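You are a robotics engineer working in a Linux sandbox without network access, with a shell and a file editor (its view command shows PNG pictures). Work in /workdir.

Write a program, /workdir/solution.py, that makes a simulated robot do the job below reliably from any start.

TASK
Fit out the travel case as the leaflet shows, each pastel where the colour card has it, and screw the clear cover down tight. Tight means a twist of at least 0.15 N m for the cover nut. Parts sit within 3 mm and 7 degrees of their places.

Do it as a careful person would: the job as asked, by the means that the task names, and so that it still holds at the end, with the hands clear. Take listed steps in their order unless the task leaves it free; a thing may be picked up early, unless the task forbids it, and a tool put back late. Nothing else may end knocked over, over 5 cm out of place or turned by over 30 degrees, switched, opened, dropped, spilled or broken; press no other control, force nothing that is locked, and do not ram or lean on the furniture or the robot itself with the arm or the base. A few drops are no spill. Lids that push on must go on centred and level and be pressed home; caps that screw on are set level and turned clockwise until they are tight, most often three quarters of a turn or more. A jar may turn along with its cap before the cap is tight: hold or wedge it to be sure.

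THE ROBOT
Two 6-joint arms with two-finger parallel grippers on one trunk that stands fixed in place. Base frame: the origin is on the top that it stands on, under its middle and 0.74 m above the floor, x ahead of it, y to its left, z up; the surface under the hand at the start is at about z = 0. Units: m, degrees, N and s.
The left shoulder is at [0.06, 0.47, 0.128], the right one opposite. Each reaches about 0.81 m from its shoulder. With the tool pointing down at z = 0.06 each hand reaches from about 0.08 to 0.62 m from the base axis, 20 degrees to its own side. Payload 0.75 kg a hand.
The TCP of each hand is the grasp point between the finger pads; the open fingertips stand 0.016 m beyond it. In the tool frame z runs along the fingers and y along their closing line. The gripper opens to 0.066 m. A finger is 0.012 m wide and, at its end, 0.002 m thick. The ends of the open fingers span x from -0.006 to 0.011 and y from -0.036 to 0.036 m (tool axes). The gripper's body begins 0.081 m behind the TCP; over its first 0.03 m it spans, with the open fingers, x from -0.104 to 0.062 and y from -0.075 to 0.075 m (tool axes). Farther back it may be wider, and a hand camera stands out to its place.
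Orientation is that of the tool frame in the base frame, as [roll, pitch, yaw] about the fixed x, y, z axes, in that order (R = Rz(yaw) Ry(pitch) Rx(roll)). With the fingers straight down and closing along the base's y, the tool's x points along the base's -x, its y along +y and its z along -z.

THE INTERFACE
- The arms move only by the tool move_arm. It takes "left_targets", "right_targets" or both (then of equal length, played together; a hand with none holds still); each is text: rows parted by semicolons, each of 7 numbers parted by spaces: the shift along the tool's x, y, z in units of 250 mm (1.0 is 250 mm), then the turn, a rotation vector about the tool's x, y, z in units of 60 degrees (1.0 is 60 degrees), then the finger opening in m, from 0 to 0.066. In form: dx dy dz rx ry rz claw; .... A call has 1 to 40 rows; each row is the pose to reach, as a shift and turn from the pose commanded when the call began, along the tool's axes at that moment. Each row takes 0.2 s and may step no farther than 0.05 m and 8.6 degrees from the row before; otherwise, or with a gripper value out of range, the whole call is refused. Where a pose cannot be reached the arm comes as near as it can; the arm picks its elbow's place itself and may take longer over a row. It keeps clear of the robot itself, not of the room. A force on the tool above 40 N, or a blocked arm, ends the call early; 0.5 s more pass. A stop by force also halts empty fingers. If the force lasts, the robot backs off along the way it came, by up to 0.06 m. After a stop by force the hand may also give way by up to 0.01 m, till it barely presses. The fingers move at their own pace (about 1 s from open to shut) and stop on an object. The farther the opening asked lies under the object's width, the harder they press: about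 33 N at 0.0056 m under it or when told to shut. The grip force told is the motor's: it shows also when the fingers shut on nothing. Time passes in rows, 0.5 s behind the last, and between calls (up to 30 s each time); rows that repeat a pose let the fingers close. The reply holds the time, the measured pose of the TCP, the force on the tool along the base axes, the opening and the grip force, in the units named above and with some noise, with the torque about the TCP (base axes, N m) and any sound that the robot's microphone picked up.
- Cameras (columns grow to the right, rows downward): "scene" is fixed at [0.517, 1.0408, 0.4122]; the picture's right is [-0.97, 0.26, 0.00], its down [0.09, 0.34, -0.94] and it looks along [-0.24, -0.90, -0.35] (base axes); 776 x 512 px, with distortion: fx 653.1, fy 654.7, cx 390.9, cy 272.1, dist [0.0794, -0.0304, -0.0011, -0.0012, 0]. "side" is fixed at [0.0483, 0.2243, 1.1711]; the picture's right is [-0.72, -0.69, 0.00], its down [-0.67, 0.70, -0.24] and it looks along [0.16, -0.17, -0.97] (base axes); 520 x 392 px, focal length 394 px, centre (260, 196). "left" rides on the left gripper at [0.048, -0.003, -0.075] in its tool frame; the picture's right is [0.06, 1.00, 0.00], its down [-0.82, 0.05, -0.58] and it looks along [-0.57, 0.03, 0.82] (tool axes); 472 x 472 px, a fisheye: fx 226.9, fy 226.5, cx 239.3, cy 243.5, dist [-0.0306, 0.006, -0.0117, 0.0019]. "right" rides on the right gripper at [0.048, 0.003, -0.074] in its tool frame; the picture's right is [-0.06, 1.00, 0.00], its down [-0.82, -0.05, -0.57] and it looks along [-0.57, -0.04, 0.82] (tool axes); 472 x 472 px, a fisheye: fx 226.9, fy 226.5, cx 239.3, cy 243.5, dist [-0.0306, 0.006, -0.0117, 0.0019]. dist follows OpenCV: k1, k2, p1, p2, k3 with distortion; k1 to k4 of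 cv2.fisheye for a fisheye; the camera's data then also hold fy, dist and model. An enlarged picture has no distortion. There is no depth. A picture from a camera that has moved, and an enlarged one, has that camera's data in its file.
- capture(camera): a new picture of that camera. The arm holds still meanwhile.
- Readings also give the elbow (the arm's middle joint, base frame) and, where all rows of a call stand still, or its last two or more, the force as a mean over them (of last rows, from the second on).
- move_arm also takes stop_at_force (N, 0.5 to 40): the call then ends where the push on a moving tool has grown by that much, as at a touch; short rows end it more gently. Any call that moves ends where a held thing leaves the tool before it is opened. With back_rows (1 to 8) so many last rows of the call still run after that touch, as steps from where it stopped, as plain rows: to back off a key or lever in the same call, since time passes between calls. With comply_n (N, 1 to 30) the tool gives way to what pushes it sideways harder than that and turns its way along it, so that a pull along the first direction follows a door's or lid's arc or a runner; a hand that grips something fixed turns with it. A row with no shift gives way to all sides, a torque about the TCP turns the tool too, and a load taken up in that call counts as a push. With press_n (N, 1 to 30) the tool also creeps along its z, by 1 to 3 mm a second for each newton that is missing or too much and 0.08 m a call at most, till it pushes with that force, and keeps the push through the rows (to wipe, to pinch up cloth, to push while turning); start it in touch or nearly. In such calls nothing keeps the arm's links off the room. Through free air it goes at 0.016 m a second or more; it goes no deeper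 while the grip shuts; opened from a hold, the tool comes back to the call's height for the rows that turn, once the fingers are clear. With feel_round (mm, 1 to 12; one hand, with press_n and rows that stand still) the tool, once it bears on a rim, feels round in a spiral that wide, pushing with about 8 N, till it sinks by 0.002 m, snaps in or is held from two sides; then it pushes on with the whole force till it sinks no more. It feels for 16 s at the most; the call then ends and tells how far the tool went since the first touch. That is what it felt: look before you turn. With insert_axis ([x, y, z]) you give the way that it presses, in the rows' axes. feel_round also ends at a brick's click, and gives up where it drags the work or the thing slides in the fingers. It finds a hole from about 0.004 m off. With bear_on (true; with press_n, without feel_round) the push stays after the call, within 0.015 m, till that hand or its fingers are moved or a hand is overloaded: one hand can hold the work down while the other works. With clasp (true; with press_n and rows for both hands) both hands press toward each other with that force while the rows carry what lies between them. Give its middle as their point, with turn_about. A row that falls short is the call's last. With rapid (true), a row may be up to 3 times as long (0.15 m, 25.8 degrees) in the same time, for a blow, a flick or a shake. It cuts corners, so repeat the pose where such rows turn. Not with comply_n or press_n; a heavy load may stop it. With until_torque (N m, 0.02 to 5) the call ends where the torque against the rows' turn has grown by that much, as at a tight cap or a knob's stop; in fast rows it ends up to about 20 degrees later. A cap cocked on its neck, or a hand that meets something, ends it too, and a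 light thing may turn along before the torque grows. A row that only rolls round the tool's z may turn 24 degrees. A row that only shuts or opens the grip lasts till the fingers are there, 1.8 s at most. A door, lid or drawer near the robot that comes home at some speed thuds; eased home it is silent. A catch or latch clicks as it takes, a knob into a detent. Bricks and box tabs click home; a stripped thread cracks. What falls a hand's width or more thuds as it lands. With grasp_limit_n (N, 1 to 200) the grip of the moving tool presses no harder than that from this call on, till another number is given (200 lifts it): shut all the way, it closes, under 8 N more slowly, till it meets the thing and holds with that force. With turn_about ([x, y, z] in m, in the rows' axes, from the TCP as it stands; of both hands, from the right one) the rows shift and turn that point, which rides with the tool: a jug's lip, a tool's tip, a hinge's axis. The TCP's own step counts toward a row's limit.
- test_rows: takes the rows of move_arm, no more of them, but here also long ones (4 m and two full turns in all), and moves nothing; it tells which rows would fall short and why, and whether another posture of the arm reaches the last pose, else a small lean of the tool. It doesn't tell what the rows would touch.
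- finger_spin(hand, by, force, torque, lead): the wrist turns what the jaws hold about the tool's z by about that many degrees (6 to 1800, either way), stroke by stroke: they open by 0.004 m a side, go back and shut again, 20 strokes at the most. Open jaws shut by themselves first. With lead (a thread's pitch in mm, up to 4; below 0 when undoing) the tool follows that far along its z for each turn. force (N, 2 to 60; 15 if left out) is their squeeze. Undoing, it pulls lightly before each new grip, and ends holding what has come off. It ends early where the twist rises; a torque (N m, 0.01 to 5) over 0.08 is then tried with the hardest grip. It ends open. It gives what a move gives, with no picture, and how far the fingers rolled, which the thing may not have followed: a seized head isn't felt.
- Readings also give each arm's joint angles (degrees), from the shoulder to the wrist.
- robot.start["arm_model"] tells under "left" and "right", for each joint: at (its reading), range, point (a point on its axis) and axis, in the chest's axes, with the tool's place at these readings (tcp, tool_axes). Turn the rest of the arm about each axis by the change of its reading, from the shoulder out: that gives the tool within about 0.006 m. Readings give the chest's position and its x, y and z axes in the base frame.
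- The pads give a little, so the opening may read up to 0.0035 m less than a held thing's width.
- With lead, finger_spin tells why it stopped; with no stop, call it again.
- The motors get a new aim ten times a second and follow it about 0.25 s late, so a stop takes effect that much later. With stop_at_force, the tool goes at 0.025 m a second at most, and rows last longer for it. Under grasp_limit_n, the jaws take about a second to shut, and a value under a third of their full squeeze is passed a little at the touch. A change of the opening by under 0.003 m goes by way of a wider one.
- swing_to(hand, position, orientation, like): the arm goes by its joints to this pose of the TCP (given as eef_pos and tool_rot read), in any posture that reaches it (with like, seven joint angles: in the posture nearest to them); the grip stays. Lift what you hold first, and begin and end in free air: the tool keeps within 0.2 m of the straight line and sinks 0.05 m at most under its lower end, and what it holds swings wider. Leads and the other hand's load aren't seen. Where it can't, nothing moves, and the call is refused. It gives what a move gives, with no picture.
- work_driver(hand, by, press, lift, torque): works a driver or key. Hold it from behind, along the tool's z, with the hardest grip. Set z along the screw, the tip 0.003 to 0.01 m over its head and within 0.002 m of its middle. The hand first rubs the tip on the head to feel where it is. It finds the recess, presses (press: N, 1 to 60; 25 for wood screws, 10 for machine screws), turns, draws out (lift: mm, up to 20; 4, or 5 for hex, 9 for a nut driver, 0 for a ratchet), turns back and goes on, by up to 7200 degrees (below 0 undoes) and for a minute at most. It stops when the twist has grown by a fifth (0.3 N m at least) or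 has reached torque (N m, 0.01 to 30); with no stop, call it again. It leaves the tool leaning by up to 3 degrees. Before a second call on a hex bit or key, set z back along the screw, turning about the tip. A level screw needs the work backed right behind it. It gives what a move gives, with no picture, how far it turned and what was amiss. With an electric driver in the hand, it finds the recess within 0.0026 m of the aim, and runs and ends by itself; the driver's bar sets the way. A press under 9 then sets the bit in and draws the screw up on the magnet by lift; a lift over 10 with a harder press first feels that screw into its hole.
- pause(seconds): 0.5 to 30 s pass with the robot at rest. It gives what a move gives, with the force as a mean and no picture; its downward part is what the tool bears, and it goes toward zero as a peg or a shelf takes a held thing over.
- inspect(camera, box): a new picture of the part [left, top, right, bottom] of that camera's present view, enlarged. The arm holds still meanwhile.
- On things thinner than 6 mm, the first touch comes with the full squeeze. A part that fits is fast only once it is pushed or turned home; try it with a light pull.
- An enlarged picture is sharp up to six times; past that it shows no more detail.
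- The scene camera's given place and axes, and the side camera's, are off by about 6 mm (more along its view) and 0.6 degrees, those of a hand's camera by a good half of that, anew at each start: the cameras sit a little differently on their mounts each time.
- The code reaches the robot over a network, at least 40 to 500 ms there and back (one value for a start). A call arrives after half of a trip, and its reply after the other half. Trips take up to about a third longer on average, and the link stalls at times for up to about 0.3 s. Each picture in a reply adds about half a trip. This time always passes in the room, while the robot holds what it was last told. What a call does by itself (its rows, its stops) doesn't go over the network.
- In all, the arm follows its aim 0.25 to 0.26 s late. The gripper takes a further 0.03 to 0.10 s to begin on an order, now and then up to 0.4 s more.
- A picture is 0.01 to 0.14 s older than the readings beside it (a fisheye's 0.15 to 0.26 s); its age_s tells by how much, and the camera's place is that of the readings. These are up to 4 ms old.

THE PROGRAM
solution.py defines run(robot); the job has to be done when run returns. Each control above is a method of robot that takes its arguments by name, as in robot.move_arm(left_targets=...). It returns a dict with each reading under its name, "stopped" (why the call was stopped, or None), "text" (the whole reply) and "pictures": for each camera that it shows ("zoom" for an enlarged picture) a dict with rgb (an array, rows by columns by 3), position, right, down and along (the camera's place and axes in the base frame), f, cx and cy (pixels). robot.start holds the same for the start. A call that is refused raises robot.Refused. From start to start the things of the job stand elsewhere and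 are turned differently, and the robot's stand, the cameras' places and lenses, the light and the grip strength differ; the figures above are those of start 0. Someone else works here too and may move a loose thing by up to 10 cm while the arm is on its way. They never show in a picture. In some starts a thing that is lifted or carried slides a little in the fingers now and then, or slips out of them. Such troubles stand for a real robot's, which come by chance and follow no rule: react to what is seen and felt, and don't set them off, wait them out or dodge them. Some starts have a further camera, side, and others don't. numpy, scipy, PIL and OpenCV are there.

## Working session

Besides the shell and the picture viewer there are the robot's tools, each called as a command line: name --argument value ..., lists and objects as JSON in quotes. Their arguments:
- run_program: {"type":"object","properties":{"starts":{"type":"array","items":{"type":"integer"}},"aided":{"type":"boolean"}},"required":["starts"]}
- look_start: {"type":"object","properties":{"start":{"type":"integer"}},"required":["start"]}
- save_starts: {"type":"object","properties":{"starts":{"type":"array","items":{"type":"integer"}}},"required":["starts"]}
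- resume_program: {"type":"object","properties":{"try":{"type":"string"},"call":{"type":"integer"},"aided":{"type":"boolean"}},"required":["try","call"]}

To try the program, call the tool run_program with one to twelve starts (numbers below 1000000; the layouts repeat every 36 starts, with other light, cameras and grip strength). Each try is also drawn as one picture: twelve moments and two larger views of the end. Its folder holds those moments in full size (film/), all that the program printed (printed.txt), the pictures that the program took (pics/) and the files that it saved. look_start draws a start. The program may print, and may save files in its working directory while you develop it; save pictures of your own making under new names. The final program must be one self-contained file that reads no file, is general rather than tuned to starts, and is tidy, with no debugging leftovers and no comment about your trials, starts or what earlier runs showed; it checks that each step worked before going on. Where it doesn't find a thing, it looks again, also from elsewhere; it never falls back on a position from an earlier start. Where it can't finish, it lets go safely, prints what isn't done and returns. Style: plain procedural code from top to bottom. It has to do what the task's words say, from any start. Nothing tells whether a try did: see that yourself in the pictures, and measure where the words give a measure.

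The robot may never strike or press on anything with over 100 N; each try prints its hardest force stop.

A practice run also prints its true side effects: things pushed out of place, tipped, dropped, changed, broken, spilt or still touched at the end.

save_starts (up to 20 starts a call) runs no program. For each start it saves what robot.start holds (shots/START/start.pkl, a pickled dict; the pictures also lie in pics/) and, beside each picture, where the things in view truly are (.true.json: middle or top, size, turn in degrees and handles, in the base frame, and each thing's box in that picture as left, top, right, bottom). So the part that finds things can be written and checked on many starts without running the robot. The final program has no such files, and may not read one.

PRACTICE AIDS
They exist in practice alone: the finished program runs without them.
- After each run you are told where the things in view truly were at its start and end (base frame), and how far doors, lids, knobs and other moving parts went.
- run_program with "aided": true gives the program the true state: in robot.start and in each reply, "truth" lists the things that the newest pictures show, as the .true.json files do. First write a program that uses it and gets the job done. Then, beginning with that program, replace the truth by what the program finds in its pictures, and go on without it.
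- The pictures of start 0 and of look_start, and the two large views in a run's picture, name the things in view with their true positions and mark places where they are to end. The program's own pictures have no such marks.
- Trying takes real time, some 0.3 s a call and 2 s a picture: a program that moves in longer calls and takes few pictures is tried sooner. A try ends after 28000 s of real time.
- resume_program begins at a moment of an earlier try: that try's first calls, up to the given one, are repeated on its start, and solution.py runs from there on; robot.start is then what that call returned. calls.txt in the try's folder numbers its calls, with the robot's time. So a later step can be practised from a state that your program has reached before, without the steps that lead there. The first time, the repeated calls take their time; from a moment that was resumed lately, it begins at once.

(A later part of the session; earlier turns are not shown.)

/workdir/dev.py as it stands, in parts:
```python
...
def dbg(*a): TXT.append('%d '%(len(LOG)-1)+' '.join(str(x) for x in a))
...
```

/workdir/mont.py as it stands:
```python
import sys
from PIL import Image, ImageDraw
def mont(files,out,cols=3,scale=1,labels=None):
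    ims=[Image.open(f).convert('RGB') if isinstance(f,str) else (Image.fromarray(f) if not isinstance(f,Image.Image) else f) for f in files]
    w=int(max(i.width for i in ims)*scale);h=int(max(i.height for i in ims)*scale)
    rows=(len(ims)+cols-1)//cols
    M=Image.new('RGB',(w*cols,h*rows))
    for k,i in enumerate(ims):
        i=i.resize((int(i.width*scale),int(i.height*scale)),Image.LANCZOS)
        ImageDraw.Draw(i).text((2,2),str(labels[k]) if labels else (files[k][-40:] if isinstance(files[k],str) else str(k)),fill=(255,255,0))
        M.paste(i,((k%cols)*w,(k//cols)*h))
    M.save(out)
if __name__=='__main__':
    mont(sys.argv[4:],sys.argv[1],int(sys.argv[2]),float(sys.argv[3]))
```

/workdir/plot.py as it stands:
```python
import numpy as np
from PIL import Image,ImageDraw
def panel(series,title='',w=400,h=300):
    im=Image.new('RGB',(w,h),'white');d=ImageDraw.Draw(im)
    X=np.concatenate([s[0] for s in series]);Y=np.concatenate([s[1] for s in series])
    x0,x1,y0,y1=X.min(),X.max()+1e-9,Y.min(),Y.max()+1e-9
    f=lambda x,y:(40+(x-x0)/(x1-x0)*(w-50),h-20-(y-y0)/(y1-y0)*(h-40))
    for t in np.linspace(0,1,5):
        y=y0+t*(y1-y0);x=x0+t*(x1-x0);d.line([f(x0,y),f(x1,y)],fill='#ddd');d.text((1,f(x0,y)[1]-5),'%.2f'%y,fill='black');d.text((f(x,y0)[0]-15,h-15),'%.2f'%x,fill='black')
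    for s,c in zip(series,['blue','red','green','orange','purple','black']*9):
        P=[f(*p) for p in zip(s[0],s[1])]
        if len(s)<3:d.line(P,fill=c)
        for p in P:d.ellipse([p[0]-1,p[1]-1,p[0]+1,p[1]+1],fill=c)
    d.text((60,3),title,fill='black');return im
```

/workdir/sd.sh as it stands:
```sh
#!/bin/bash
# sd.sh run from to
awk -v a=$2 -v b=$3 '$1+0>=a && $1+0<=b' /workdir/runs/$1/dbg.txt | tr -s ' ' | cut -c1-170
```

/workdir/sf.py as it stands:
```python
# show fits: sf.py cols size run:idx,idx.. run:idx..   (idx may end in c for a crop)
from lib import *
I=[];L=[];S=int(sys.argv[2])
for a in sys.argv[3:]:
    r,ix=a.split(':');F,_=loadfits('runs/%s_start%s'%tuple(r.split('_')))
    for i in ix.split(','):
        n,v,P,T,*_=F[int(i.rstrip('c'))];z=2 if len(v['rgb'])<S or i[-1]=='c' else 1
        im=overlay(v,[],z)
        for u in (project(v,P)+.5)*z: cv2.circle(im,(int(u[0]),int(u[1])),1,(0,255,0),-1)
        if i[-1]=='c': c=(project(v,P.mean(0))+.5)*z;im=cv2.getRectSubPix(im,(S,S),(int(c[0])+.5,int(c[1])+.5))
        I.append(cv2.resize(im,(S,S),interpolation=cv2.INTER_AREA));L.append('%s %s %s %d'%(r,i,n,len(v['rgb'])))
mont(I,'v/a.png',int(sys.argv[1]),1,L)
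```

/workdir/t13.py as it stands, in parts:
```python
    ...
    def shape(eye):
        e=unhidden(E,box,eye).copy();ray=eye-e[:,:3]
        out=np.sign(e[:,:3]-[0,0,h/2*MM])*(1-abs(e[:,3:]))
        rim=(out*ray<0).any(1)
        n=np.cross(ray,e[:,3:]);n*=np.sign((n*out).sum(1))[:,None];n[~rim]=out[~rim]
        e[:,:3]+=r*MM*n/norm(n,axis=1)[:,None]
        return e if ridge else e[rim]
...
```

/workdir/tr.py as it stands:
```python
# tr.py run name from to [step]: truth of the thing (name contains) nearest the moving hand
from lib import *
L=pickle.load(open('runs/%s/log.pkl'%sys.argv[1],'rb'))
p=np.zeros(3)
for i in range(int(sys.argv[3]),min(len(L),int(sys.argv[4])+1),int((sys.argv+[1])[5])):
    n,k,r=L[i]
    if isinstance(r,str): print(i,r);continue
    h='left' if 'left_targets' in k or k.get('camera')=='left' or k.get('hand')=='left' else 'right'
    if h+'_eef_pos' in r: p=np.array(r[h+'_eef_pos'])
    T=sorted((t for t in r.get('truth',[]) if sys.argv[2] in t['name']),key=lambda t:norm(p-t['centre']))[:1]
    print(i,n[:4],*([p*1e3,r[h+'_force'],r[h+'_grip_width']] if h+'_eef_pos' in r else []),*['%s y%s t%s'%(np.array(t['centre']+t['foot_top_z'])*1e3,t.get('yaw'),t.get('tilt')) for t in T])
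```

run_program --starts '[2,4,14,32,3,5,8,15,18,24,27,31]' --aided true

```text
start 2: the program ran to its end; ended at 2053 s after 1126 calls; force stops 0; side effects: none; picture: runs/024_start2/film.png
truly, at the start (base frame, m): case divider middle [0.196, 0.0, 0.015], turned 0.0 degrees; case divider middle [0.23, 0.0, 0.015], turned 0.0 degrees; case divider middle [0.264, 0.0, 0.015], turned 0.0 degrees; yellow half stick middle [0.492, -0.309, 0.008], turned 21.0 degrees; orange half stick middle [0.311, -0.373, 0.012], turned 59.0 degrees; red half stick middle [0.126, -0.102, 0.008], turned 1.0 degrees; pink half stick middle [0.353, -0.494, 0.008], turned 165.0 degrees; purple half stick middle [0.261, -0.304, 0.012], turned 171.0 degrees; blue half stick middle [0.109, -0.266, 0.008], turned -2.0 degrees; teal half stick middle [0.274, -0.218, 0.012], turned 115.0 degrees; green half stick middle [0.335, -0.202, 0.012], turned -180.0 degrees; brown half stick middle [0.216, -0.492, 0.008], turned 133.0 degrees; white half stick middle [0.068, -0.097, 0.008], turned 120.0 degrees; grey half stick middle [0.563, -0.45, 0.008], turned 123.0 degrees; black half stick middle [0.492, -0.244, 0.008], turned -44.0 degrees; clear case cover middle [0.326, 0.388, 0.011], turned -169.0 degrees
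truly, at the end (base frame, m): case divider middle [0.385, -0.066, 0.018], turned -90.0 degrees; case divider middle [0.384, 0.0, 0.018], turned -90.0 degrees; case divider middle [0.384, 0.066, 0.018], turned 91.0 degrees; yellow half stick middle [0.418, 0.099, 0.018], turned 90.0 degrees; orange half stick middle [0.385, 0.098, 0.018], turned -90.0 degrees; red half stick middle [0.35, 0.099, 0.018], turned -90.0 degrees; pink half stick middle [0.353, -0.494, 0.008], turned 165.0 degrees; purple half stick middle [0.261, -0.304, 0.012], turned 171.0 degrees; blue half stick middle [0.35, 0.031, 0.021], turned 90.0 degrees; teal half stick middle [0.274, -0.218, 0.012], turned 115.0 degrees; green half stick middle [0.335, -0.202, 0.012], turned -180.0 degrees; brown half stick middle [0.216, -0.492, 0.008], turned 133.0 degrees; white half stick middle [0.068, -0.097, 0.008], turned 120.0 degrees; grey half stick middle [0.563, -0.45, 0.008], turned 123.0 degrees; black half stick middle [0.492, -0.244, 0.008], turned -44.0 degrees; clear case cover middle [0.326, 0.388, 0.011], turned -169.0 degrees
Stopped: it is nowhere in sight. Not done: pastel 1 of bay 2, pastel 2 of bay 2, pastel 3 of bay 2, pastel 1 of bay 3, pastel 2 of bay 3, pastel 3 of bay 3, pastel 1 of bay 4, pastel 2 of bay 4, pastel 3 of bay 4, the cover, nut 1, nut 2.

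start 4: the program ran to its end; ended at 3919 s after 2213 calls; force stops 0; side effects: none; picture: runs/024_start4/film.png
truly, at the start (base frame, m): case divider middle [0.146, 0.15, 0.015], turned 0.0 degrees; case divider middle [0.18, 0.15, 0.015], turned 0.0 degrees; case divider middle [0.214, 0.15, 0.015], turned 0.0 degrees; yellow half stick middle [0.14, 0.048, 0.008], turned 91.0 degrees; orange half stick middle [0.436, -0.124, 0.008], turned 1.0 degrees; red half stick middle [0.213, -0.188, 0.012], turned 85.0 degrees; pink half stick middle [0.086, -0.164, 0.008], turned 136.0 degrees; purple half stick middle [0.074, 0.033, 0.008], turned 79.0 degrees; blue half stick middle [0.588, -0.254, 0.008], turned 130.0 degrees; teal half stick middle [0.346, -0.027, 0.008], turned 0.0 degrees; green half stick middle [-0.005, 0.1, 0.008], turned -74.0 degrees; brown half stick middle [0.236, -0.353, 0.008], turned -47.0 degrees; white half stick middle [0.366, -0.348, 0.008], turned 175.0 degrees; grey half stick middle [0.173, -0.165, 0.008], turned -89.0 degrees; black half stick middle [0.221, -0.118, 0.012], turned 142.0 degrees; clear case cover middle [0.276, 0.482, 0.011], turned -2.0 degrees
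truly, at the end (base frame, m): case divider middle [0.146, 0.151, 0.015], turned 0.0 degrees; case divider middle [0.331, 0.15, 0.023], turned 89.0 degrees; case divider middle [0.332, 0.216, 0.023], turned 89.0 degrees; yellow half stick middle [0.14, 0.048, 0.008], turned 91.0 degrees; orange half stick middle [0.436, -0.124, 0.008], turned 1.0 degrees; red half stick middle [0.213, -0.188, 0.012], turned 85.0 degrees; pink half stick middle [0.086, -0.164, 0.008], turned 136.0 degrees; purple half stick middle [0.074, 0.033, 0.008], turned 79.0 degrees; blue half stick middle [0.588, -0.254, 0.008], turned 130.0 degrees; teal half stick middle [0.346, -0.027, 0.008], turned 0.0 degrees; green half stick middle [-0.005, 0.1, 0.008], turned -74.0 degrees; brown half stick middle [0.236, -0.353, 0.008], turned -47.0 degrees; white half stick middle [0.366, -0.348, 0.008], turned 175.0 degrees; grey half stick middle [0.173, -0.165, 0.008], turned -89.0 degrees; black half stick middle [0.221, -0.118, 0.012], turned 142.0 degrees; clear case cover middle [0.276, 0.482, 0.011], turned -2.0 degrees
Stopped: the divider does not go home. Not done: divider 3, pastel 1 of bay 1, pastel 2 of bay 1, pastel 3 of bay 1, pastel 1 of bay 2, pastel 2 of bay 2, pastel 3 of bay 2, pastel 1 of bay 3, pastel 2 of bay 3, pastel 3 of bay 3, pastel 1 of bay 4, pastel 2 of bay 4, pastel 3 of bay 4, the cover, nut 1, nut 2.

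start 14: the program ran to its end; ended at 2523 s after 1247 calls; force stops 0; side effects: none; picture: runs/024_start14/film.png
truly, at the start (base frame, m): case divider middle [0.196, 0.1, 0.015], turned 0.0 degrees; case divider middle [0.23, 0.1, 0.015], turned 0.0 degrees; case divider middle [0.264, 0.1, 0.015], turned 0.0 degrees; yellow half stick middle [0.365, -0.28, 0.012], turned -5.0 degrees; orange half stick middle [0.32, -0.151, 0.012], turned -127.0 degrees; red half stick middle [0.364, -0.072, 0.008], turned -1.0 degrees; pink half stick middle [0.171, -0.207, 0.008], turned 176.0 degrees; purple half stick middle [0.183, -0.321, 0.008], turned 30.0 degrees; blue half stick middle [0.113, -0.1, 0.008], turned 175.0 degrees; teal half stick middle [0.408, -0.208, 0.012], turned 25.0 degrees; green half stick middle [0.315, -0.219, 0.012], turned -165.0 degrees; brown half stick middle [0.542, -0.352, 0.008], turned -179.0 degrees; white half stick middle [0.131, 0.023, 0.008], turned -59.0 degrees; grey half stick middle [0.303, -0.312, 0.012], turned 10.0 degrees; black half stick middle [0.354, -0.393, 0.008], turned 22.0 degrees; clear case cover middle [0.388, 0.466, 0.011], turned 97.0 degrees
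truly, at the end (base frame, m): case divider middle [0.384, 0.032, 0.018], turned 90.0 degrees; case divider middle [0.384, 0.099, 0.018], turned 90.0 degrees; case divider middle [0.384, 0.165, 0.018], turned 90.0 degrees; yellow half stick middle [0.417, 0.199, 0.018], turned 90.0 degrees; orange half stick middle [0.384, 0.198, 0.018], turned -89.0 degrees; red half stick middle [0.351, 0.199, 0.018], turned 90.0 degrees; pink half stick middle [0.419, 0.131, 0.018], turned -90.0 degrees; purple half stick middle [0.384, 0.132, 0.018], turned 91.0 degrees; blue half stick middle [0.35, 0.133, 0.018], turned -90.0 degrees; teal half stick middle [0.418, 0.065, 0.018], turned 90.0 degrees; green half stick middle [0.384, 0.065, 0.018], turned -90.0 degrees; brown half stick middle [0.351, 0.067, 0.018], turned -90.0 degrees; white half stick middle [0.418, 0.001, 0.018], turned -90.0 degrees; grey half stick middle [0.385, 0.0, 0.018], turned 90.0 degrees; black half stick middle [0.35, -0.001, 0.018], turned 90.0 degrees; clear case cover middle [0.384, 0.098, 0.041], turned 90.0 degrees

start 32: the simulator could not run this start; take another

start 3: the program ran to its end; ended at 2562 s after 1213 calls; force stops 0; side effects: none; picture: runs/024_start3/film.png
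truly, at the start (base frame, m): case divider middle [0.196, 0.1, 0.015], turned 0.0 degrees; case divider middle [0.23, 0.1, 0.015], turned 0.0 degrees; case divider middle [0.264, 0.1, 0.015], turned 0.0 degrees; yellow half stick middle [0.075, 0.166, 0.008], turned 163.0 degrees; orange half stick middle [0.453, -0.349, 0.008], turned -164.0 degrees; red half stick middle [0.51, -0.299, 0.008], turned -4.0 degrees; pink half stick middle [0.124, 0.022, 0.008], turned 42.0 degrees; purple half stick middle [0.375, -0.293, 0.012], turned -42.0 degrees; blue half stick middle [0.505, -0.18, 0.008], turned 88.0 degrees; teal half stick middle [0.468, -0.092, 0.008], turned -31.0 degrees; green half stick middle [0.403, -0.41, 0.008], turned 121.0 degrees; brown half stick middle [0.302, -0.139, 0.012], turned -68.0 degrees; white half stick middle [0.091, -0.111, 0.008], turned -177.0 degrees; grey half stick middle [0.182, -0.249, 0.008], turned -58.0 degrees; black half stick middle [0.407, -0.192, 0.012], turned -152.0 degrees; clear case cover middle [0.299, 0.473, 0.011], turned 177.0 degrees
truly, at the end (base frame, m): case divider middle [0.384, 0.033, 0.018], turned 90.0 degrees; case divider middle [0.384, 0.099, 0.018], turned 90.0 degrees; case divider middle [0.384, 0.165, 0.018], turned 90.0 degrees; yellow half stick middle [0.417, 0.199, 0.018], turned 91.0 degrees; orange half stick middle [0.384, 0.199, 0.018], turned -89.0 degrees; red half stick middle [0.35, 0.199, 0.018], turned 90.0 degrees; pink half stick middle [0.124, 0.022, 0.008], turned 42.0 degrees; purple half stick middle [0.375, -0.293, 0.012], turned -42.0 degrees; blue half stick middle [0.039, -0.077, 0.008], turned 89.0 degrees; teal half stick middle [0.468, -0.092, 0.008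], turned -31.0 degrees; green half stick middle [0.403, -0.41, 0.008], turned 121.0 degrees; brown half stick middle [0.302, -0.139, 0.012], turned -68.0 degrees; white half stick middle [0.091, -0.111, 0.008], turned -177.0 degrees; grey half stick middle [0.182, -0.249, 0.008], turned -58.0 degrees; black half stick middle [0.407, -0.192, 0.012], turned -152.0 degrees; clear case cover middle [0.299, 0.473, 0.011], turned 177.0 degrees
Stopped: no grip takes the pastel to its place. Not done: pastel 1 of bay 2, pastel 2 of bay 2, pastel 3 of bay 2, pastel 1 of bay 3, pastel 2 of bay 3, pastel 3 of bay 3, pastel 1 of bay 4, pastel 2 of bay 4, pastel 3 of bay 4, the cover, nut 1, nut 2.

start 5: the program ran to its end; ended at 3723 s after 2019 calls; force stops 0; side effects: none; picture: runs/024_start5/film.png
truly, at the start (base frame, m): case divider middle [0.196, 0.1, 0.015], turned 0.0 degrees; case divider middle [0.23, 0.1, 0.015], turned 0.0 degrees; case divider middle [0.264, 0.1, 0.015], turned 0.0 degrees; yellow half stick middle [0.176, -0.198, 0.008], turned -147.0 degrees; orange half stick middle [0.443, -0.42, 0.008], turned -119.0 degrees; red half stick middle [0.108, 0.051, 0.008], turned 124.0 degrees; pink half stick middle [0.357, -0.366, 0.008], turned 165.0 degrees; purple half stick middle [0.278, -0.406, 0.008], turned 72.0 degrees; blue half stick middle [0.303, -0.191, 0.012], turned -50.0 degrees; teal half stick middle [0.506, -0.064, 0.008], turned -15.0 degrees; green half stick middle [0.203, -0.333, 0.008], turned -83.0 degrees; brown half stick middle [0.523, -0.117, 0.008], turned -65.0 degrees; white half stick middle [0.114, -0.012, 0.008], turned -96.0 degrees; grey half stick middle [0.498, -0.311, 0.008],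 turned -150.0 degrees; black half stick middle [0.44, -0.139, 0.012], turned 96.0 degrees; clear case cover middle [0.344, 0.398, 0.011], turned 0.0 degrees
truly, at the end (base frame, m): case divider middle [0.196, 0.1, 0.015], turned 0.0 degrees; case divider middle [0.23, 0.096, 0.015], turned 0.0 degrees; case divider middle [0.385, 0.165, 0.018], turned 90.0 degrees; yellow half stick middle [0.176, -0.198, 0.008], turned -147.0 degrees; orange half stick middle [0.443, -0.42, 0.008], turned -119.0 degrees; red half stick middle [0.108, 0.051, 0.008], turned 124.0 degrees; pink half stick middle [0.357, -0.366, 0.008], turned 165.0 degrees; purple half stick middle [0.278, -0.406, 0.008], turned 72.0 degrees; blue half stick middle [0.303, -0.191, 0.012], turned -50.0 degrees; teal half stick middle [0.506, -0.064, 0.008], turned -15.0 degrees; green half stick middle [0.203, -0.333, 0.008], turned -83.0 degrees; brown half stick middle [0.523, -0.117, 0.008], turned -65.0 degrees; white half stick middle [0.114, -0.012, 0.008], turned -96.0 degrees; grey half stick middle [0.498, -0.311, 0.008], turned -150.0 degrees; black half stick middle [0.44, -0.139, 0.012], turned 96.0 degrees; clear case cover middle [0.344, 0.398, 0.011], turned 0.0 degrees
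Stopped: the divider does not go home. Not done: divider 2, divider 3, pastel 1 of bay 1, pastel 2 of bay 1, pastel 3 of bay 1, pastel 1 of bay 2, pastel 2 of bay 2, pastel 3 of bay 2, pastel 1 of bay 3, pastel 2 of bay 3, pastel 3 of bay 3, pastel 1 of bay 4, pastel 2 of bay 4, pastel 3 of bay 4, the cover, nut 1, nut 2.

start 8: the program ran to its end; ended at 2024 s after 1179 calls; force stops 0; side effects: none; picture: runs/024_start8/film.png
truly, at the start (base frame, m): case divider middle [0.196, 0.1, 0.015], turned 0.0 degrees; case divider middle [0.23, 0.1, 0.015], turned 0.0 degrees; case divider middle [0.264, 0.1, 0.015], turned 0.0 degrees; yellow half stick middle [0.132, 0.04, 0.008], turned 37.0 degrees; orange half stick middle [0.49, -0.242, 0.008], turned -64.0 degrees; red half stick middle [0.418, -0.147, 0.012], turned -158.0 degrees; pink half stick middle [0.188, -0.292, 0.008], turned -164.0 degrees; purple half stick middle [0.157, -0.098, 0.008], turned 176.0 degrees; blue half stick middle [0.5, -0.344, 0.008], turned -67.0 degrees; teal half stick middle [0.377, -0.413, 0.008], turned -57.0 degrees; green half stick middle [0.225, -0.024, 0.008], turned 45.0 degrees; brown half stick middle [0.515, -0.051, 0.008], turned 131.0 degrees; white half stick middle [0.322, -0.122, 0.012], turned -39.0 degrees; grey half stick middle [0.509, -0.132, 0.008], turned 152.0 degrees; black half stick middle [0.153, -0.212, 0.008], turned -23.0 degrees; clear case cover middle [0.373, 0.46, 0.011], turned 114.0 degrees
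truly, at the end (base frame, m): case divider middle [0.196, 0.105, 0.015], turned -1.0 degrees; case divider middle [0.375, 0.1, 0.024], turned 89.0 degrees; case divider middle [0.377, 0.166, 0.024], turned 89.0 degrees; yellow half stick middle [0.132, 0.04, 0.008], turned 37.0 degrees; orange half stick middle [0.49, -0.242, 0.008], turned -64.0 degrees; red half stick middle [0.418, -0.147, 0.012], turned -158.0 degrees; pink half stick middle [0.188, -0.292, 0.008], turned -164.0 degrees; purple half stick middle [0.157, -0.098, 0.008], turned 176.0 degrees; blue half stick middle [0.5, -0.344, 0.008], turned -67.0 degrees; teal half stick middle [0.377, -0.413, 0.008], turned -57.0 degrees; green half stick middle [0.225, -0.024, 0.008], turned 45.0 degrees; brown half stick middle [0.515, -0.051, 0.008], turned 131.0 degrees; white half stick middle [0.322, -0.122, 0.012], turned -39.0 degrees; grey half stick middle [0.509, -0.132, 0.008], turned 152.0 degrees; black half stick middle [0.153, -0.212, 0.008], turned -23.0 degrees; clear case cover middle [0.373, 0.46, 0.011], turned 114.0 degrees
Stopped: the divider is not where it was. Not done: divider 3, pastel 1 of bay 1, pastel 2 of bay 1, pastel 3 of bay 1, pastel 1 of bay 2, pastel 2 of bay 2, pastel 3 of bay 2, pastel 1 of bay 3, pastel 2 of bay 3, pastel 3 of bay 3, pastel 1 of bay 4, pastel 2 of bay 4, pastel 3 of bay 4, the cover, nut 1, nut 2.

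start 15: the program ran to its end; ended at 1671 s after 924 calls; force stops 0; side effects: none; picture: runs/024_start15/film.png
truly, at the start (base frame, m): case divider middle [0.196, 0.1, 0.015], turned 0.0 degrees; case divider middle [0.23, 0.1, 0.015], turned 0.0 degrees; case divider middle [0.264, 0.1, 0.015], turned 0.0 degrees; yellow half stick middle [0.109, -0.05, 0.008], turned 115.0 degrees; orange half stick middle [0.512, 0.084, 0.008], turned 96.0 degrees; red half stick middle [0.426, -0.3, 0.012], turned -93.0 degrees; pink half stick middle [0.501, -0.133, 0.008], turned -99.0 degrees; purple half stick middle [0.174, -0.177, 0.008], turned -106.0 degrees; blue half stick middle [0.174, -0.279, 0.008], turned 56.0 degrees; teal half stick middle [0.269, -0.103, 0.012], turned 179.0 degrees; green half stick middle [0.321, -0.43, 0.008], turned 6.0 degrees; brown half stick middle [0.19, -0.009, 0.008], turned 100.0 degrees; white half stick middle [0.517, -0.231, 0.008], turned 169.0 degrees; grey half stick middle [0.22, -0.381, 0.008], turned -1.0 degrees; black half stick middle [0.442, -0.373, 0.008], turned 70.0 degrees; clear case cover middle [0.37, 0.478, 0.011], turned 169.0 degrees
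truly, at the end (base frame, m): case divider middle [0.385, 0.032, 0.018], turned 90.0 degrees; case divider middle [0.384, 0.098, 0.018], turned 90.0 degrees; case divider middle [0.385, 0.165, 0.018], turned 90.0 degrees; yellow half stick middle [0.419, 0.199, 0.018], turned 91.0 degrees; orange half stick middle [0.385, 0.198, 0.018], turned 91.0 degrees; red half stick middle [0.351, 0.199, 0.018], turned -89.0 degrees; pink half stick middle [0.419, 0.132, 0.018], turned -90.0 degrees; purple half stick middle [0.384, 0.131, 0.018], turned 90.0 degrees; blue half stick middle [0.351, 0.132, 0.018], turned 90.0 degrees; teal half stick middle [0.419, 0.066, 0.018], turned -90.0 degrees; green half stick middle [0.384, 0.065, 0.018], turned 90.0 degrees; brown half stick middle [0.351, 0.065, 0.018], turned 91.0 degrees; white half stick middle [0.517, -0.231, 0.008], turned 169.0 degrees; grey half stick middle [0.384, 0.0, 0.018], turned -91.0 degrees; black half stick middle [0.35, -0.001, 0.018], turned 90.0 degrees; clear case cover middle [0.37, 0.478, 0.011], turned 169.0 degrees
Stopped: it is nowhere in sight. Not done: pastel 2 of bay 4, pastel 3 of bay 4, the cover, nut 1, nut 2.

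start 18: the program ran to its end; ended at 1894 s after 1043 calls; force stops 0; side effects: case brown is still touched; picture: runs/024_start18/film.png
truly, at the start (base frame, m): case divider middle [0.196, 0.1, 0.015], turned 0.0 degrees; case divider middle [0.23, 0.1, 0.015], turned 0.0 degrees; case divider middle [0.264, 0.1, 0.015], turned 0.0 degrees; yellow half stick middle [0.422, -0.301, 0.012], turned -69.0 degrees; orange half stick middle [0.426, -0.384, 0.008], turned -153.0 degrees; red half stick middle [0.266, -0.26, 0.012], turned 119.0 degrees; pink half stick middle [0.523, -0.35, 0.008], turned 77.0 degrees; purple half stick middle [0.3, -0.388, 0.008], turned -69.0 degrees; blue half stick middle [0.151, -0.054, 0.008], turned 74.0 degrees; teal half stick middle [0.12, -0.347, 0.008], turned -78.0 degrees; green half stick middle [0.201, -0.08, 0.008], turned 76.0 degrees; brown half stick middle [0.2, -0.302, 0.008], turned -126.0 degrees; white half stick middle [0.099, -0.211, 0.008], turned -116.0 degrees; grey half stick middle [0.518, -0.094, 0.008], turned -76.0 degrees; black half stick middle [0.493, -0.208, 0.008], turned -126.0 degrees; clear case cover middle [0.298, 0.45, 0.011], turned -57.0 degrees
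truly, at the end (base frame, m): case divider middle [0.385, 0.033, 0.018], turned 90.0 degrees; case divider middle [0.385, 0.098, 0.018], turned 90.0 degrees; case divider middle [0.385, 0.164, 0.018], turned 90.0 degrees; yellow half stick middle [0.419, 0.198, 0.018], turned -89.0 degrees; orange half stick middle [0.385, 0.199, 0.018], turned -90.0 degrees; red half stick middle [0.351, 0.198, 0.018], turned 90.0 degrees; pink half stick middle [0.523, -0.35, 0.008], turned 77.0 degrees; purple half stick middle [0.384, 0.132, 0.018], turned -90.0 degrees; blue half stick middle [0.351, 0.132, 0.018], turned 90.0 degrees; teal half stick middle [0.12, -0.347, 0.008], turned -78.0 degrees; green half stick middle [0.201, -0.08, 0.008], turned 76.0 degrees; brown half stick middle [0.353, 0.056, 0.069], turned -91.0 degrees; white half stick middle [0.099, -0.211, 0.008], turned -116.0 degrees; grey half stick middle [0.419, 0.131, 0.018], turned -90.0 degrees; black half stick middle [0.493, -0.208, 0.008], turned -126.0 degrees; clear case cover middle [0.298, 0.45, 0.011], turned -57.0 degrees
Stopped: there is no clear way. Not done: pastel 1 of bay 3, pastel 2 of bay 3, pastel 3 of bay 3, pastel 1 of bay 4, pastel 2 of bay 4, pastel 3 of bay 4, the cover, nut 1, nut 2.
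The right hand could not get clear: there is no clear way.

start 24: the program ran to its end; ended at 2411 s after 1166 calls; force stops 0; side effects: none; picture: runs/024_start24/film.png
truly, at the start (base frame, m): case divider middle [0.196, 0.1, 0.015], turned 0.0 degrees; case divider middle [0.23, 0.1, 0.015], turned 0.0 degrees; case divider middle [0.264, 0.1, 0.015], turned 0.0 degrees; yellow half stick middle [0.257, -0.302, 0.012], turned 79.0 degrees; orange half stick middle [0.297, -0.313, 0.012], turned -72.0 degrees; red half stick middle [0.496, -0.118, 0.008], turned 121.0 degrees; pink half stick middle [0.371, -0.395, 0.008], turned -180.0 degrees; purple half stick middle [0.394, -0.166, 0.012], turned -134.0 degrees; blue half stick middle [0.29, -0.41, 0.008], turned 8.0 degrees; teal half stick middle [0.49, -0.269, 0.008], turned 10.0 degrees; green half stick middle [0.067, -0.127, 0.008], turned 38.0 degrees; brown half stick middle [0.145, -0.09, 0.008], turned 94.0 degrees; white half stick middle [0.208, -0.225, 0.008], turned -12.0 degrees; grey half stick middle [0.472, -0.365, 0.008], turned -88.0 degrees; black half stick middle [0.359, -0.268, 0.012], turned 141.0 degrees; clear case cover middle [0.32, 0.465, 0.011], turned 36.0 degrees
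truly, at the end (base frame, m): case divider middle [0.384, 0.033, 0.018], turned 90.0 degrees; case divider middle [0.383, 0.099, 0.018], turned 90.0 degrees; case divider middle [0.384, 0.164, 0.018], turned 90.0 degrees; yellow half stick middle [0.418, 0.198, 0.018], turned 90.0 degrees; orange half stick middle [0.385, 0.198, 0.018], turned -89.0 degrees; red half stick middle [0.351, 0.198, 0.018], turned 91.0 degrees; pink half stick middle [0.419, 0.131, 0.018], turned -89.0 degrees; purple half stick middle [0.385, 0.133, 0.018], turned -90.0 degrees; blue half stick middle [0.35, 0.132, 0.018], turned 91.0 degrees; teal half stick middle [0.418, 0.065, 0.018], turned 90.0 degrees; green half stick middle [0.383, 0.067, 0.018], turned 91.0 degrees; brown half stick middle [0.35, 0.065, 0.018], turned 90.0 degrees; white half stick middle [0.417, -0.001, 0.018], turned 90.0 degrees; grey half stick middle [0.384, -0.001, 0.018], turned -90.0 degrees; black half stick middle [0.35, 0.0, 0.018], turned -89.0 degrees; clear case cover middle [0.384, 0.098, 0.041], turned 90.0 degrees

start 27: the program ran to its end; ended at 1534 s after 837 calls; force stops 0; side effects: none; picture: runs/024_start27/film.png
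truly, at the start (base frame, m): case divider middle [0.196, 0.1, 0.015], turned 0.0 degrees; case divider middle [0.23, 0.1, 0.015], turned 0.0 degrees; case divider middle [0.264, 0.1, 0.015], turned 0.0 degrees; yellow half stick middle [0.407, -0.13, 0.012], turned 42.0 degrees; orange half stick middle [0.502, -0.202, 0.008], turned -119.0 degrees; red half stick middle [0.118, 0.088, 0.008], turned 174.0 degrees; pink half stick middle [0.508, -0.324, 0.008], turned 85.0 degrees; purple half stick middle [0.167, -0.028, 0.008], turned 120.0 degrees; blue half stick middle [0.354, -0.39, 0.008], turned -116.0 degrees; teal half stick middle [0.253, -0.154, 0.012], turned 98.0 degrees; green half stick middle [0.241, -0.027, 0.008], turned -77.0 degrees; brown half stick middle [0.234, -0.381, 0.008], turned -27.0 degrees; white half stick middle [0.122, -0.245, 0.008], turned 108.0 degrees; grey half stick middle [0.505, 0.095, 0.008], turned 95.0 degrees; black half stick middle [0.411, -0.251, 0.012], turned 171.0 degrees; clear case cover middle [0.383, 0.448, 0.011], turned -97.0 degrees
truly, at the end (base frame, m): case divider middle [0.386, 0.033, 0.018], turned 90.0 degrees; case divider middle [0.386, 0.099, 0.018], turned 90.0 degrees; case divider middle [0.387, 0.165, 0.018], turned 90.0 degrees; yellow half stick middle [0.42, 0.199, 0.018], turned 90.0 degrees; orange half stick middle [0.386, 0.199, 0.018], turned -90.0 degrees; red half stick middle [0.352, 0.199, 0.018], turned 90.0 degrees; pink half stick middle [0.508, -0.324, 0.008], turned 85.0 degrees; purple half stick middle [0.386, 0.132, 0.018], turned 89.0 degrees; blue half stick middle [0.353, 0.131, 0.018], turned -89.0 degrees; teal half stick middle [0.253, -0.154, 0.012],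 turned 98.0 degrees; green half stick middle [0.241, -0.027, 0.008], turned -77.0 degrees; brown half stick middle [0.234, -0.381, 0.008], turned -27.0 degrees; white half stick middle [0.122, -0.245, 0.008], turned 108.0 degrees; grey half stick middle [0.505, 0.095, 0.008], turned 95.0 degrees; black half stick middle [0.411, -0.251, 0.012], turned 171.0 degrees; clear case cover middle [0.383, 0.448, 0.011], turned -97.0 degrees
Stopped: it is nowhere in sight. Not done: pastel 2 of bay 2, pastel 3 of bay 2, pastel 1 of bay 3, pastel 2 of bay 3, pastel 3 of bay 3, pastel 1 of bay 4, pastel 2 of bay 4, pastel 3 of bay 4, the cover, nut 1, nut 2.

start 31: the simulator could not run this start; take another
```

```bash
cd /workdir; ls runs/024_start2; cat > sum.sh <<'E'
#!/bin/bash
for d in /workdir/runs/$1_start*/; do echo "== $(basename $d) $(tail -1 $d/dbg.txt) lineups $(grep -c 'line up' $d/dbg.txt) $(cut -c1-90 $d/printed.txt)"; grep "TROUBLE\|DROPPED\|Error\|REFUSED" $d/dbg.txt | tr -s ' ' | cut -c1-110 | head -${2:-6}; done
E
chmod +x sum.sh; ./sum.sh 024
```

```text
calls.txt
dbg.txt
film
film.png
fits.pkl
log.pkl
pics
printed.txt
solution.py
== 024_start14 1247 real time 3530 cpu 158 lineups 29 
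287 TROUBLE the divider does not go home
498 TROUBLE the fingers missed the pastel
== 024_start15 924 real time 2464 cpu 160 lineups 19 Stopped: it is nowhere in sight. Not done: pastel 2 of bay 4, pastel 3 of bay 4, the cover
727 TROUBLE not seated
730 TROUBLE the pastel is not where it was
764 TROUBLE it is nowhere in sight
796 TROUBLE it is nowhere in sight
828 TROUBLE it is nowhere in sight
860 TROUBLE it is nowhere in sight
== 024_start18 1043 real time 2790 cpu 158 lineups 36 Stopped: there is no clear way. Not done: pastel 1 of bay 3, pastel 2 of bay 3, pastel 3 o
The right hand could not get clear: there is no clear way.
197 TROUBLE the divider does not go home
438 TROUBLE the divider does not go home
1040 TROUBLE the pastel does not go home
1042 TROUBLE there is no clear way
1043 TROUBLE there is no clear way
1043 TROUBLE there is no clear way
== 024_start2 1126 real time 3039 cpu 209 lineups 31 Stopped: it is nowhere in sight. Not done: pastel 1 of bay 2, pastel 2 of bay 2, pastel 3 
252 TROUBLE the divider does not go home
433 TROUBLE the divider does not go home
675 TROUBLE the divider does not go home
928 TROUBLE not seated
932 TROUBLE the pastel is not where it was
966 TROUBLE it is nowhere in sight
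== 024_start24 1166 real time 3351 cpu 149 lineups 24 
414 TROUBLE the fingers missed the pastel
923 TROUBLE the nut slipped out of the fingers
923 DROPPED [105.23 222.32 55.91] [104.42 224.51 -0.23] 0.0
== 024_start27 837 real time 2360 cpu 173 lineups 19 Stopped: it is nowhere in sight. Not done: pastel 2 of bay 2, pastel 3 of bay 2, pastel 1 
247 TROUBLE the divider does not go home
640 TROUBLE not seated
643 TROUBLE the pastel is not where it was
677 TROUBLE it is nowhere in sight
709 TROUBLE it is nowhere in sight
741 TROUBLE it is nowhere in sight
== 024_start3 1213 real time 3439 cpu 225 lineups 34 Stopped: no grip takes the pastel to its place. Not done: pastel 1 of bay 2, pastel 2 of b
313 TROUBLE the divider does not go home
555 TROUBLE the divider does not go home
758 TROUBLE the divider does not go home
1019 TROUBLE the pastel is not where it was
1053 TROUBLE no grip takes the pastel to its place
1085 TROUBLE no grip takes the pastel to its place
== 024_start31  lineups  
== 024_start32  lineups  
== 024_start4 2213 real time 4936 cpu 278 lineups 95 Stopped: the divider does not go home. Not done: divider 3, pastel 1 of bay 1, pastel 2 of
254 TROUBLE the divider does not go home
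424 TROUBLE the divider does not go home
590 TROUBLE the divider does not go home
905 TROUBLE the divider does not go home
1082 TROUBLE the divider does not go home
1270 TROUBLE the divider does not go home
== 024_start5 2019 real time 4748 cpu 262 lineups 79 Stopped: the divider does not go home. Not done: divider 2, divider 3, pastel 1 of bay 1, 
219 TROUBLE the divider does not go home
412 TROUBLE the divider does not go home
756 TROUBLE the divider does not go home
950 TROUBLE the divider does not go home
1157 TROUBLE the divider does not go home
1362 TROUBLE the divider does not go home
== 024_start8 1179 real time 3009 cpu 215 lineups 36 Stopped: the divider is not where it was. Not done: divider 3, pastel 1 of bay 1, pastel 2
212 TROUBLE the divider does not go home
408 TROUBLE the divider does not go home
751 TROUBLE the divider does not go home
949 TROUBLE the divider does not go home
997 TROUBLE the divider is not where it was
1033 TROUBLE the divider is not where it wastail: cannot open '/workdir/runs/024_start31//dbg.txt' for reading: No such file or directory
grep: /workdir/runs/024_start31//dbg.txt: No such file or directory
grep: /workdir/runs/024_start31//dbg.txt: No such file or directory
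tail: cannot open '/workdir/runs/024_start32//dbg.txt' for reading: No such file or directory
grep: /workdir/runs/024_start32//dbg.txt: No such file or directory
grep: /workdir/runs/024_start32//dbg.txt: No such file or directory
```

```bash
cd /workdir; df -h . | tail -1; ./sd.sh 024_start5 58 110 | grep -v "lower\|follow\|travel" | head -24; python3 tr.py 024_start5 divider 60 80 4 | tr -s ' '; grep -m4 "sidecase\|part" runs/024_start4/dbg.txt; grep -m3 "sidecase\|part" runs/024_start3/dbg.txt
```

```text
/dev/vda        252G   15G   68G  18% /
59 width 0.0038
62 fit#15 case 698 0.94 [ 0.27 0.11 0.12 0.02 -0.26 0.11]
66 fit#16 sidecase 713 0.89 [ 0.14 0.53 0.23 -0.09 0.06 -0.18]
66 fit#17 part divider[0.71, 0.9] 347 0.9 [ 0.58 -1.87 -1.27 -4.46 -0.13 0.2 ]
66 fit#18 part divider[0.71, 0.9] 347 0.9 [ 0.58 -1.87 -1.27 -4.46 -0.13 0.2 ]
66 line up [-0.45 -1.17 36.65 -4.34 -0.18 0.17]
70 fit#19 case 832 0.92 [ 0.46 0.19 0.22 0.01 -0.29 0.17]
74 fit#20 sidecase 723 0.89 [-0.28 0.08 -0.14 -0.07 0.07 -0.17]
74 fit#21 part divider[0.83, 0.83] 350 0.83 [-0.02 -0.15 -0.04 -0.28 -0.02 -0. ]
74 fit#22 part divider[0.83, 0.83] 350 0.83 [-0.02 -0.15 -0.04 -0.28 -0.02 -0. ]
74 line up [-1.86 2.07 37.86 0.11 0.3 -0.29]
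90 LEFT divider 21.3
94 fit#23 case 849 0.93 [-0.9 0.28 0.04 0.09 -0.25 0.21]
98 fit#24 sidecase 739 0.85 [-0.04 -0.12 0.61 -0.1 0.08 -0.18]
98 fit#25 part divider[0.81, 0.77] 350 0.81 [ 0.12 -0.04 0.22 -0.02 -0.48 -0.08]
98 fit#26 part divider[0.81, 0.77] 350 0.81 [ 0.12 -0.04 0.22 -0.02 -0.48 -0.08]
98 line up [-1.59 1.21 39.75 0.27 -0.23 -0.11]
60 move [260. 93.6 85.6] [-0.8, 0.5, -3.7] 0.0038 [265. 101. 71. 60. 83.] y0.0 t0
64 move [ 384.9 -112.2 148.4] [-4.4, -4.6, -1.7] 0.0659 [385. 166. 55. 44. 66.] y90.0 t0
68 move [385.6 163.6 85.1] [-0.8, -0.4, -4.3] 0.0038 [384. 167. 70. 58. 82.] y90.0 t1
72 move [ 384.5 -113.8 148.6] [-3.3, -2.2, -1.5] 0.0659 [387. 163. 56. 44. 68.] y90.0 t5
76 move [387.2 164.1 64.3] [0.6, -1.8, 2.7] 0.0038 [385. 165. 48. 36. 60.] y90.0 t5
80 move [388.6 164.5 58.3] [-4.8, 4.5, -0.1] 0.0038 [386. 166. 42. 30. 54.] y90.0 t4
65 fit#19 sidecase 695 0.88 [-0.21 -0.64  0.14 -0.15  0.15 -0.03]
65 fit#20 part divider[0.79, 0.78] 354 0.79 [-0.07 -1.08 -0.25 -2.21  0.4   0.14]
65 fit#21 part divider[0.79, 0.78] 354 0.79 [-0.07 -1.08 -0.25 -2.21  0.4   0.14]
88 fit#23 sidecase 653 0.86 [ 0.51 -2.61 -1.55 -0.24  0.36 -0.37]
66 fit#19 sidecase 719 0.89 [ 0.05  0.18  0.36 -0.01  0.04 -0.05]
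66 fit#20 part divider[0.71, 0.82] 350 0.82 [ 0.21 -1.65 -0.77 -3.58  0.82  0.22]
66 fit#21 part divider[0.71, 0.82] 350 0.82 [ 0.21 -1.65 -0.77 -3.58  0.82  0.22]
```

```bash
cd /workdir && grep -B2 "SEAT" runs/024_start{15,27,2}/dbg.txt | grep -B2 -E "(727|640|928) SEAT" | cut -c10-150; python3 sf.py 2 700 024_5:16,18
```

```text
start15/dbg.txt-727 fit#167 part pastel[0.51, 0.57] 146 0.57 [ 1.93 -1.2  -2.1  -2.44 -6.1  -1.55]
start15/dbg.txt-727 fit#168 part pastel[0.51, 0.57] 146 0.57 [ 1.93 -1.2  -2.1  -2.44 -6.1  -1.55]
start15/dbg.txt:727 SEAT pastel 0.57 [ 1.93 -1.2  -2.1  -2.44 -6.1  -1.55]

start27/dbg.txt-640 fit#139 part pastel[0.51, 0.6] 167 0.6 [-2.55 -0.82  3.51 -2.8   6.99 -0.32]
start27/dbg.txt-640 fit#140 part pastel[0.51, 0.6] 167 0.6 [-2.55 -0.82  3.51 -2.8   6.99 -0.32]
start27/dbg.txt:640 SEAT pastel 0.6 [-2.55 -0.82  3.51 -2.8   6.99 -0.32]

start2/dbg.txt-928 fit#176 part pastel[0.45, 0.57] 142 0.57 [-4.38 -0.04  4.81 -0.9  10.44 -0.85]
start2/dbg.txt-928 fit#177 part pastel[0.45, 0.57] 142 0.57 [-4.38 -0.04  4.81 -0.9  10.44 -0.85]
start2/dbg.txt:928 SEAT pastel 0.57 [-4.38 -0.04  4.81 -0.9  10.44 -0.85]Traceback (most recent call last):
  File "/workdir/sf.py", line 5, in <module>
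    r,ix=a.split(':');F,_=loadfits('runs/%s_start%s'%tuple(r.split('_')))
                          ~~~~~~~~^^^^^^^^^^^^^^^^^^^^^^^^^^^^^^^^^^^^^^^
  File "/workdir/lib.py", line 27, in loadfits
    F,K=pickle.load(open(d+'/fits.pkl','rb'))
        ~~~~~~~~~~~^^^^^^^^^^^^^^^^^^^^^^^^^^
AttributeError: Can't get attribute 'Refused' on <module '__main__' from '/workdir/sf.py'>
```

View /workdir/v/a.png

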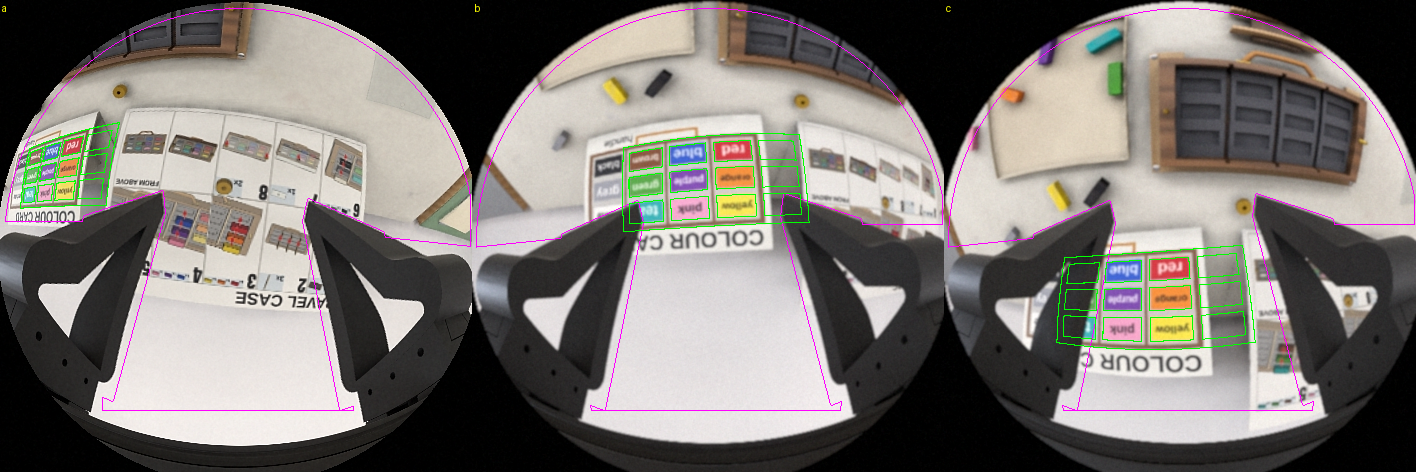

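```bash
cd /workdir && cat >> lib.py <<'E'
class Refused(Exception): pass
class Lazy:
    def __init__(s,F): s.F=F
    def __len__(s): return len(s.F)
    def __getitem__(s,i):
        n,v,fr,P,T,*X=s.F[i]
        return (n,{**v,'free':cv2.distanceTransform(np.unpackbits(fr)[:v['rgb'][...,0].size].reshape(v['rgb'].shape[:2]),cv2.DIST_L2,3),'image':cv2.GaussianBlur(np.float32(v['rgb']),(0,0),.6)},P,T,*X)
def loadfits(d):
    F,K=pickle.load(open(d+'/fits.pkl','rb'));return Lazy(F),K
E
python3 sf.py 3 472 024_5:18 024_15:167,168 024_4:21 024_27:139,140
```

```text
(no output)
```

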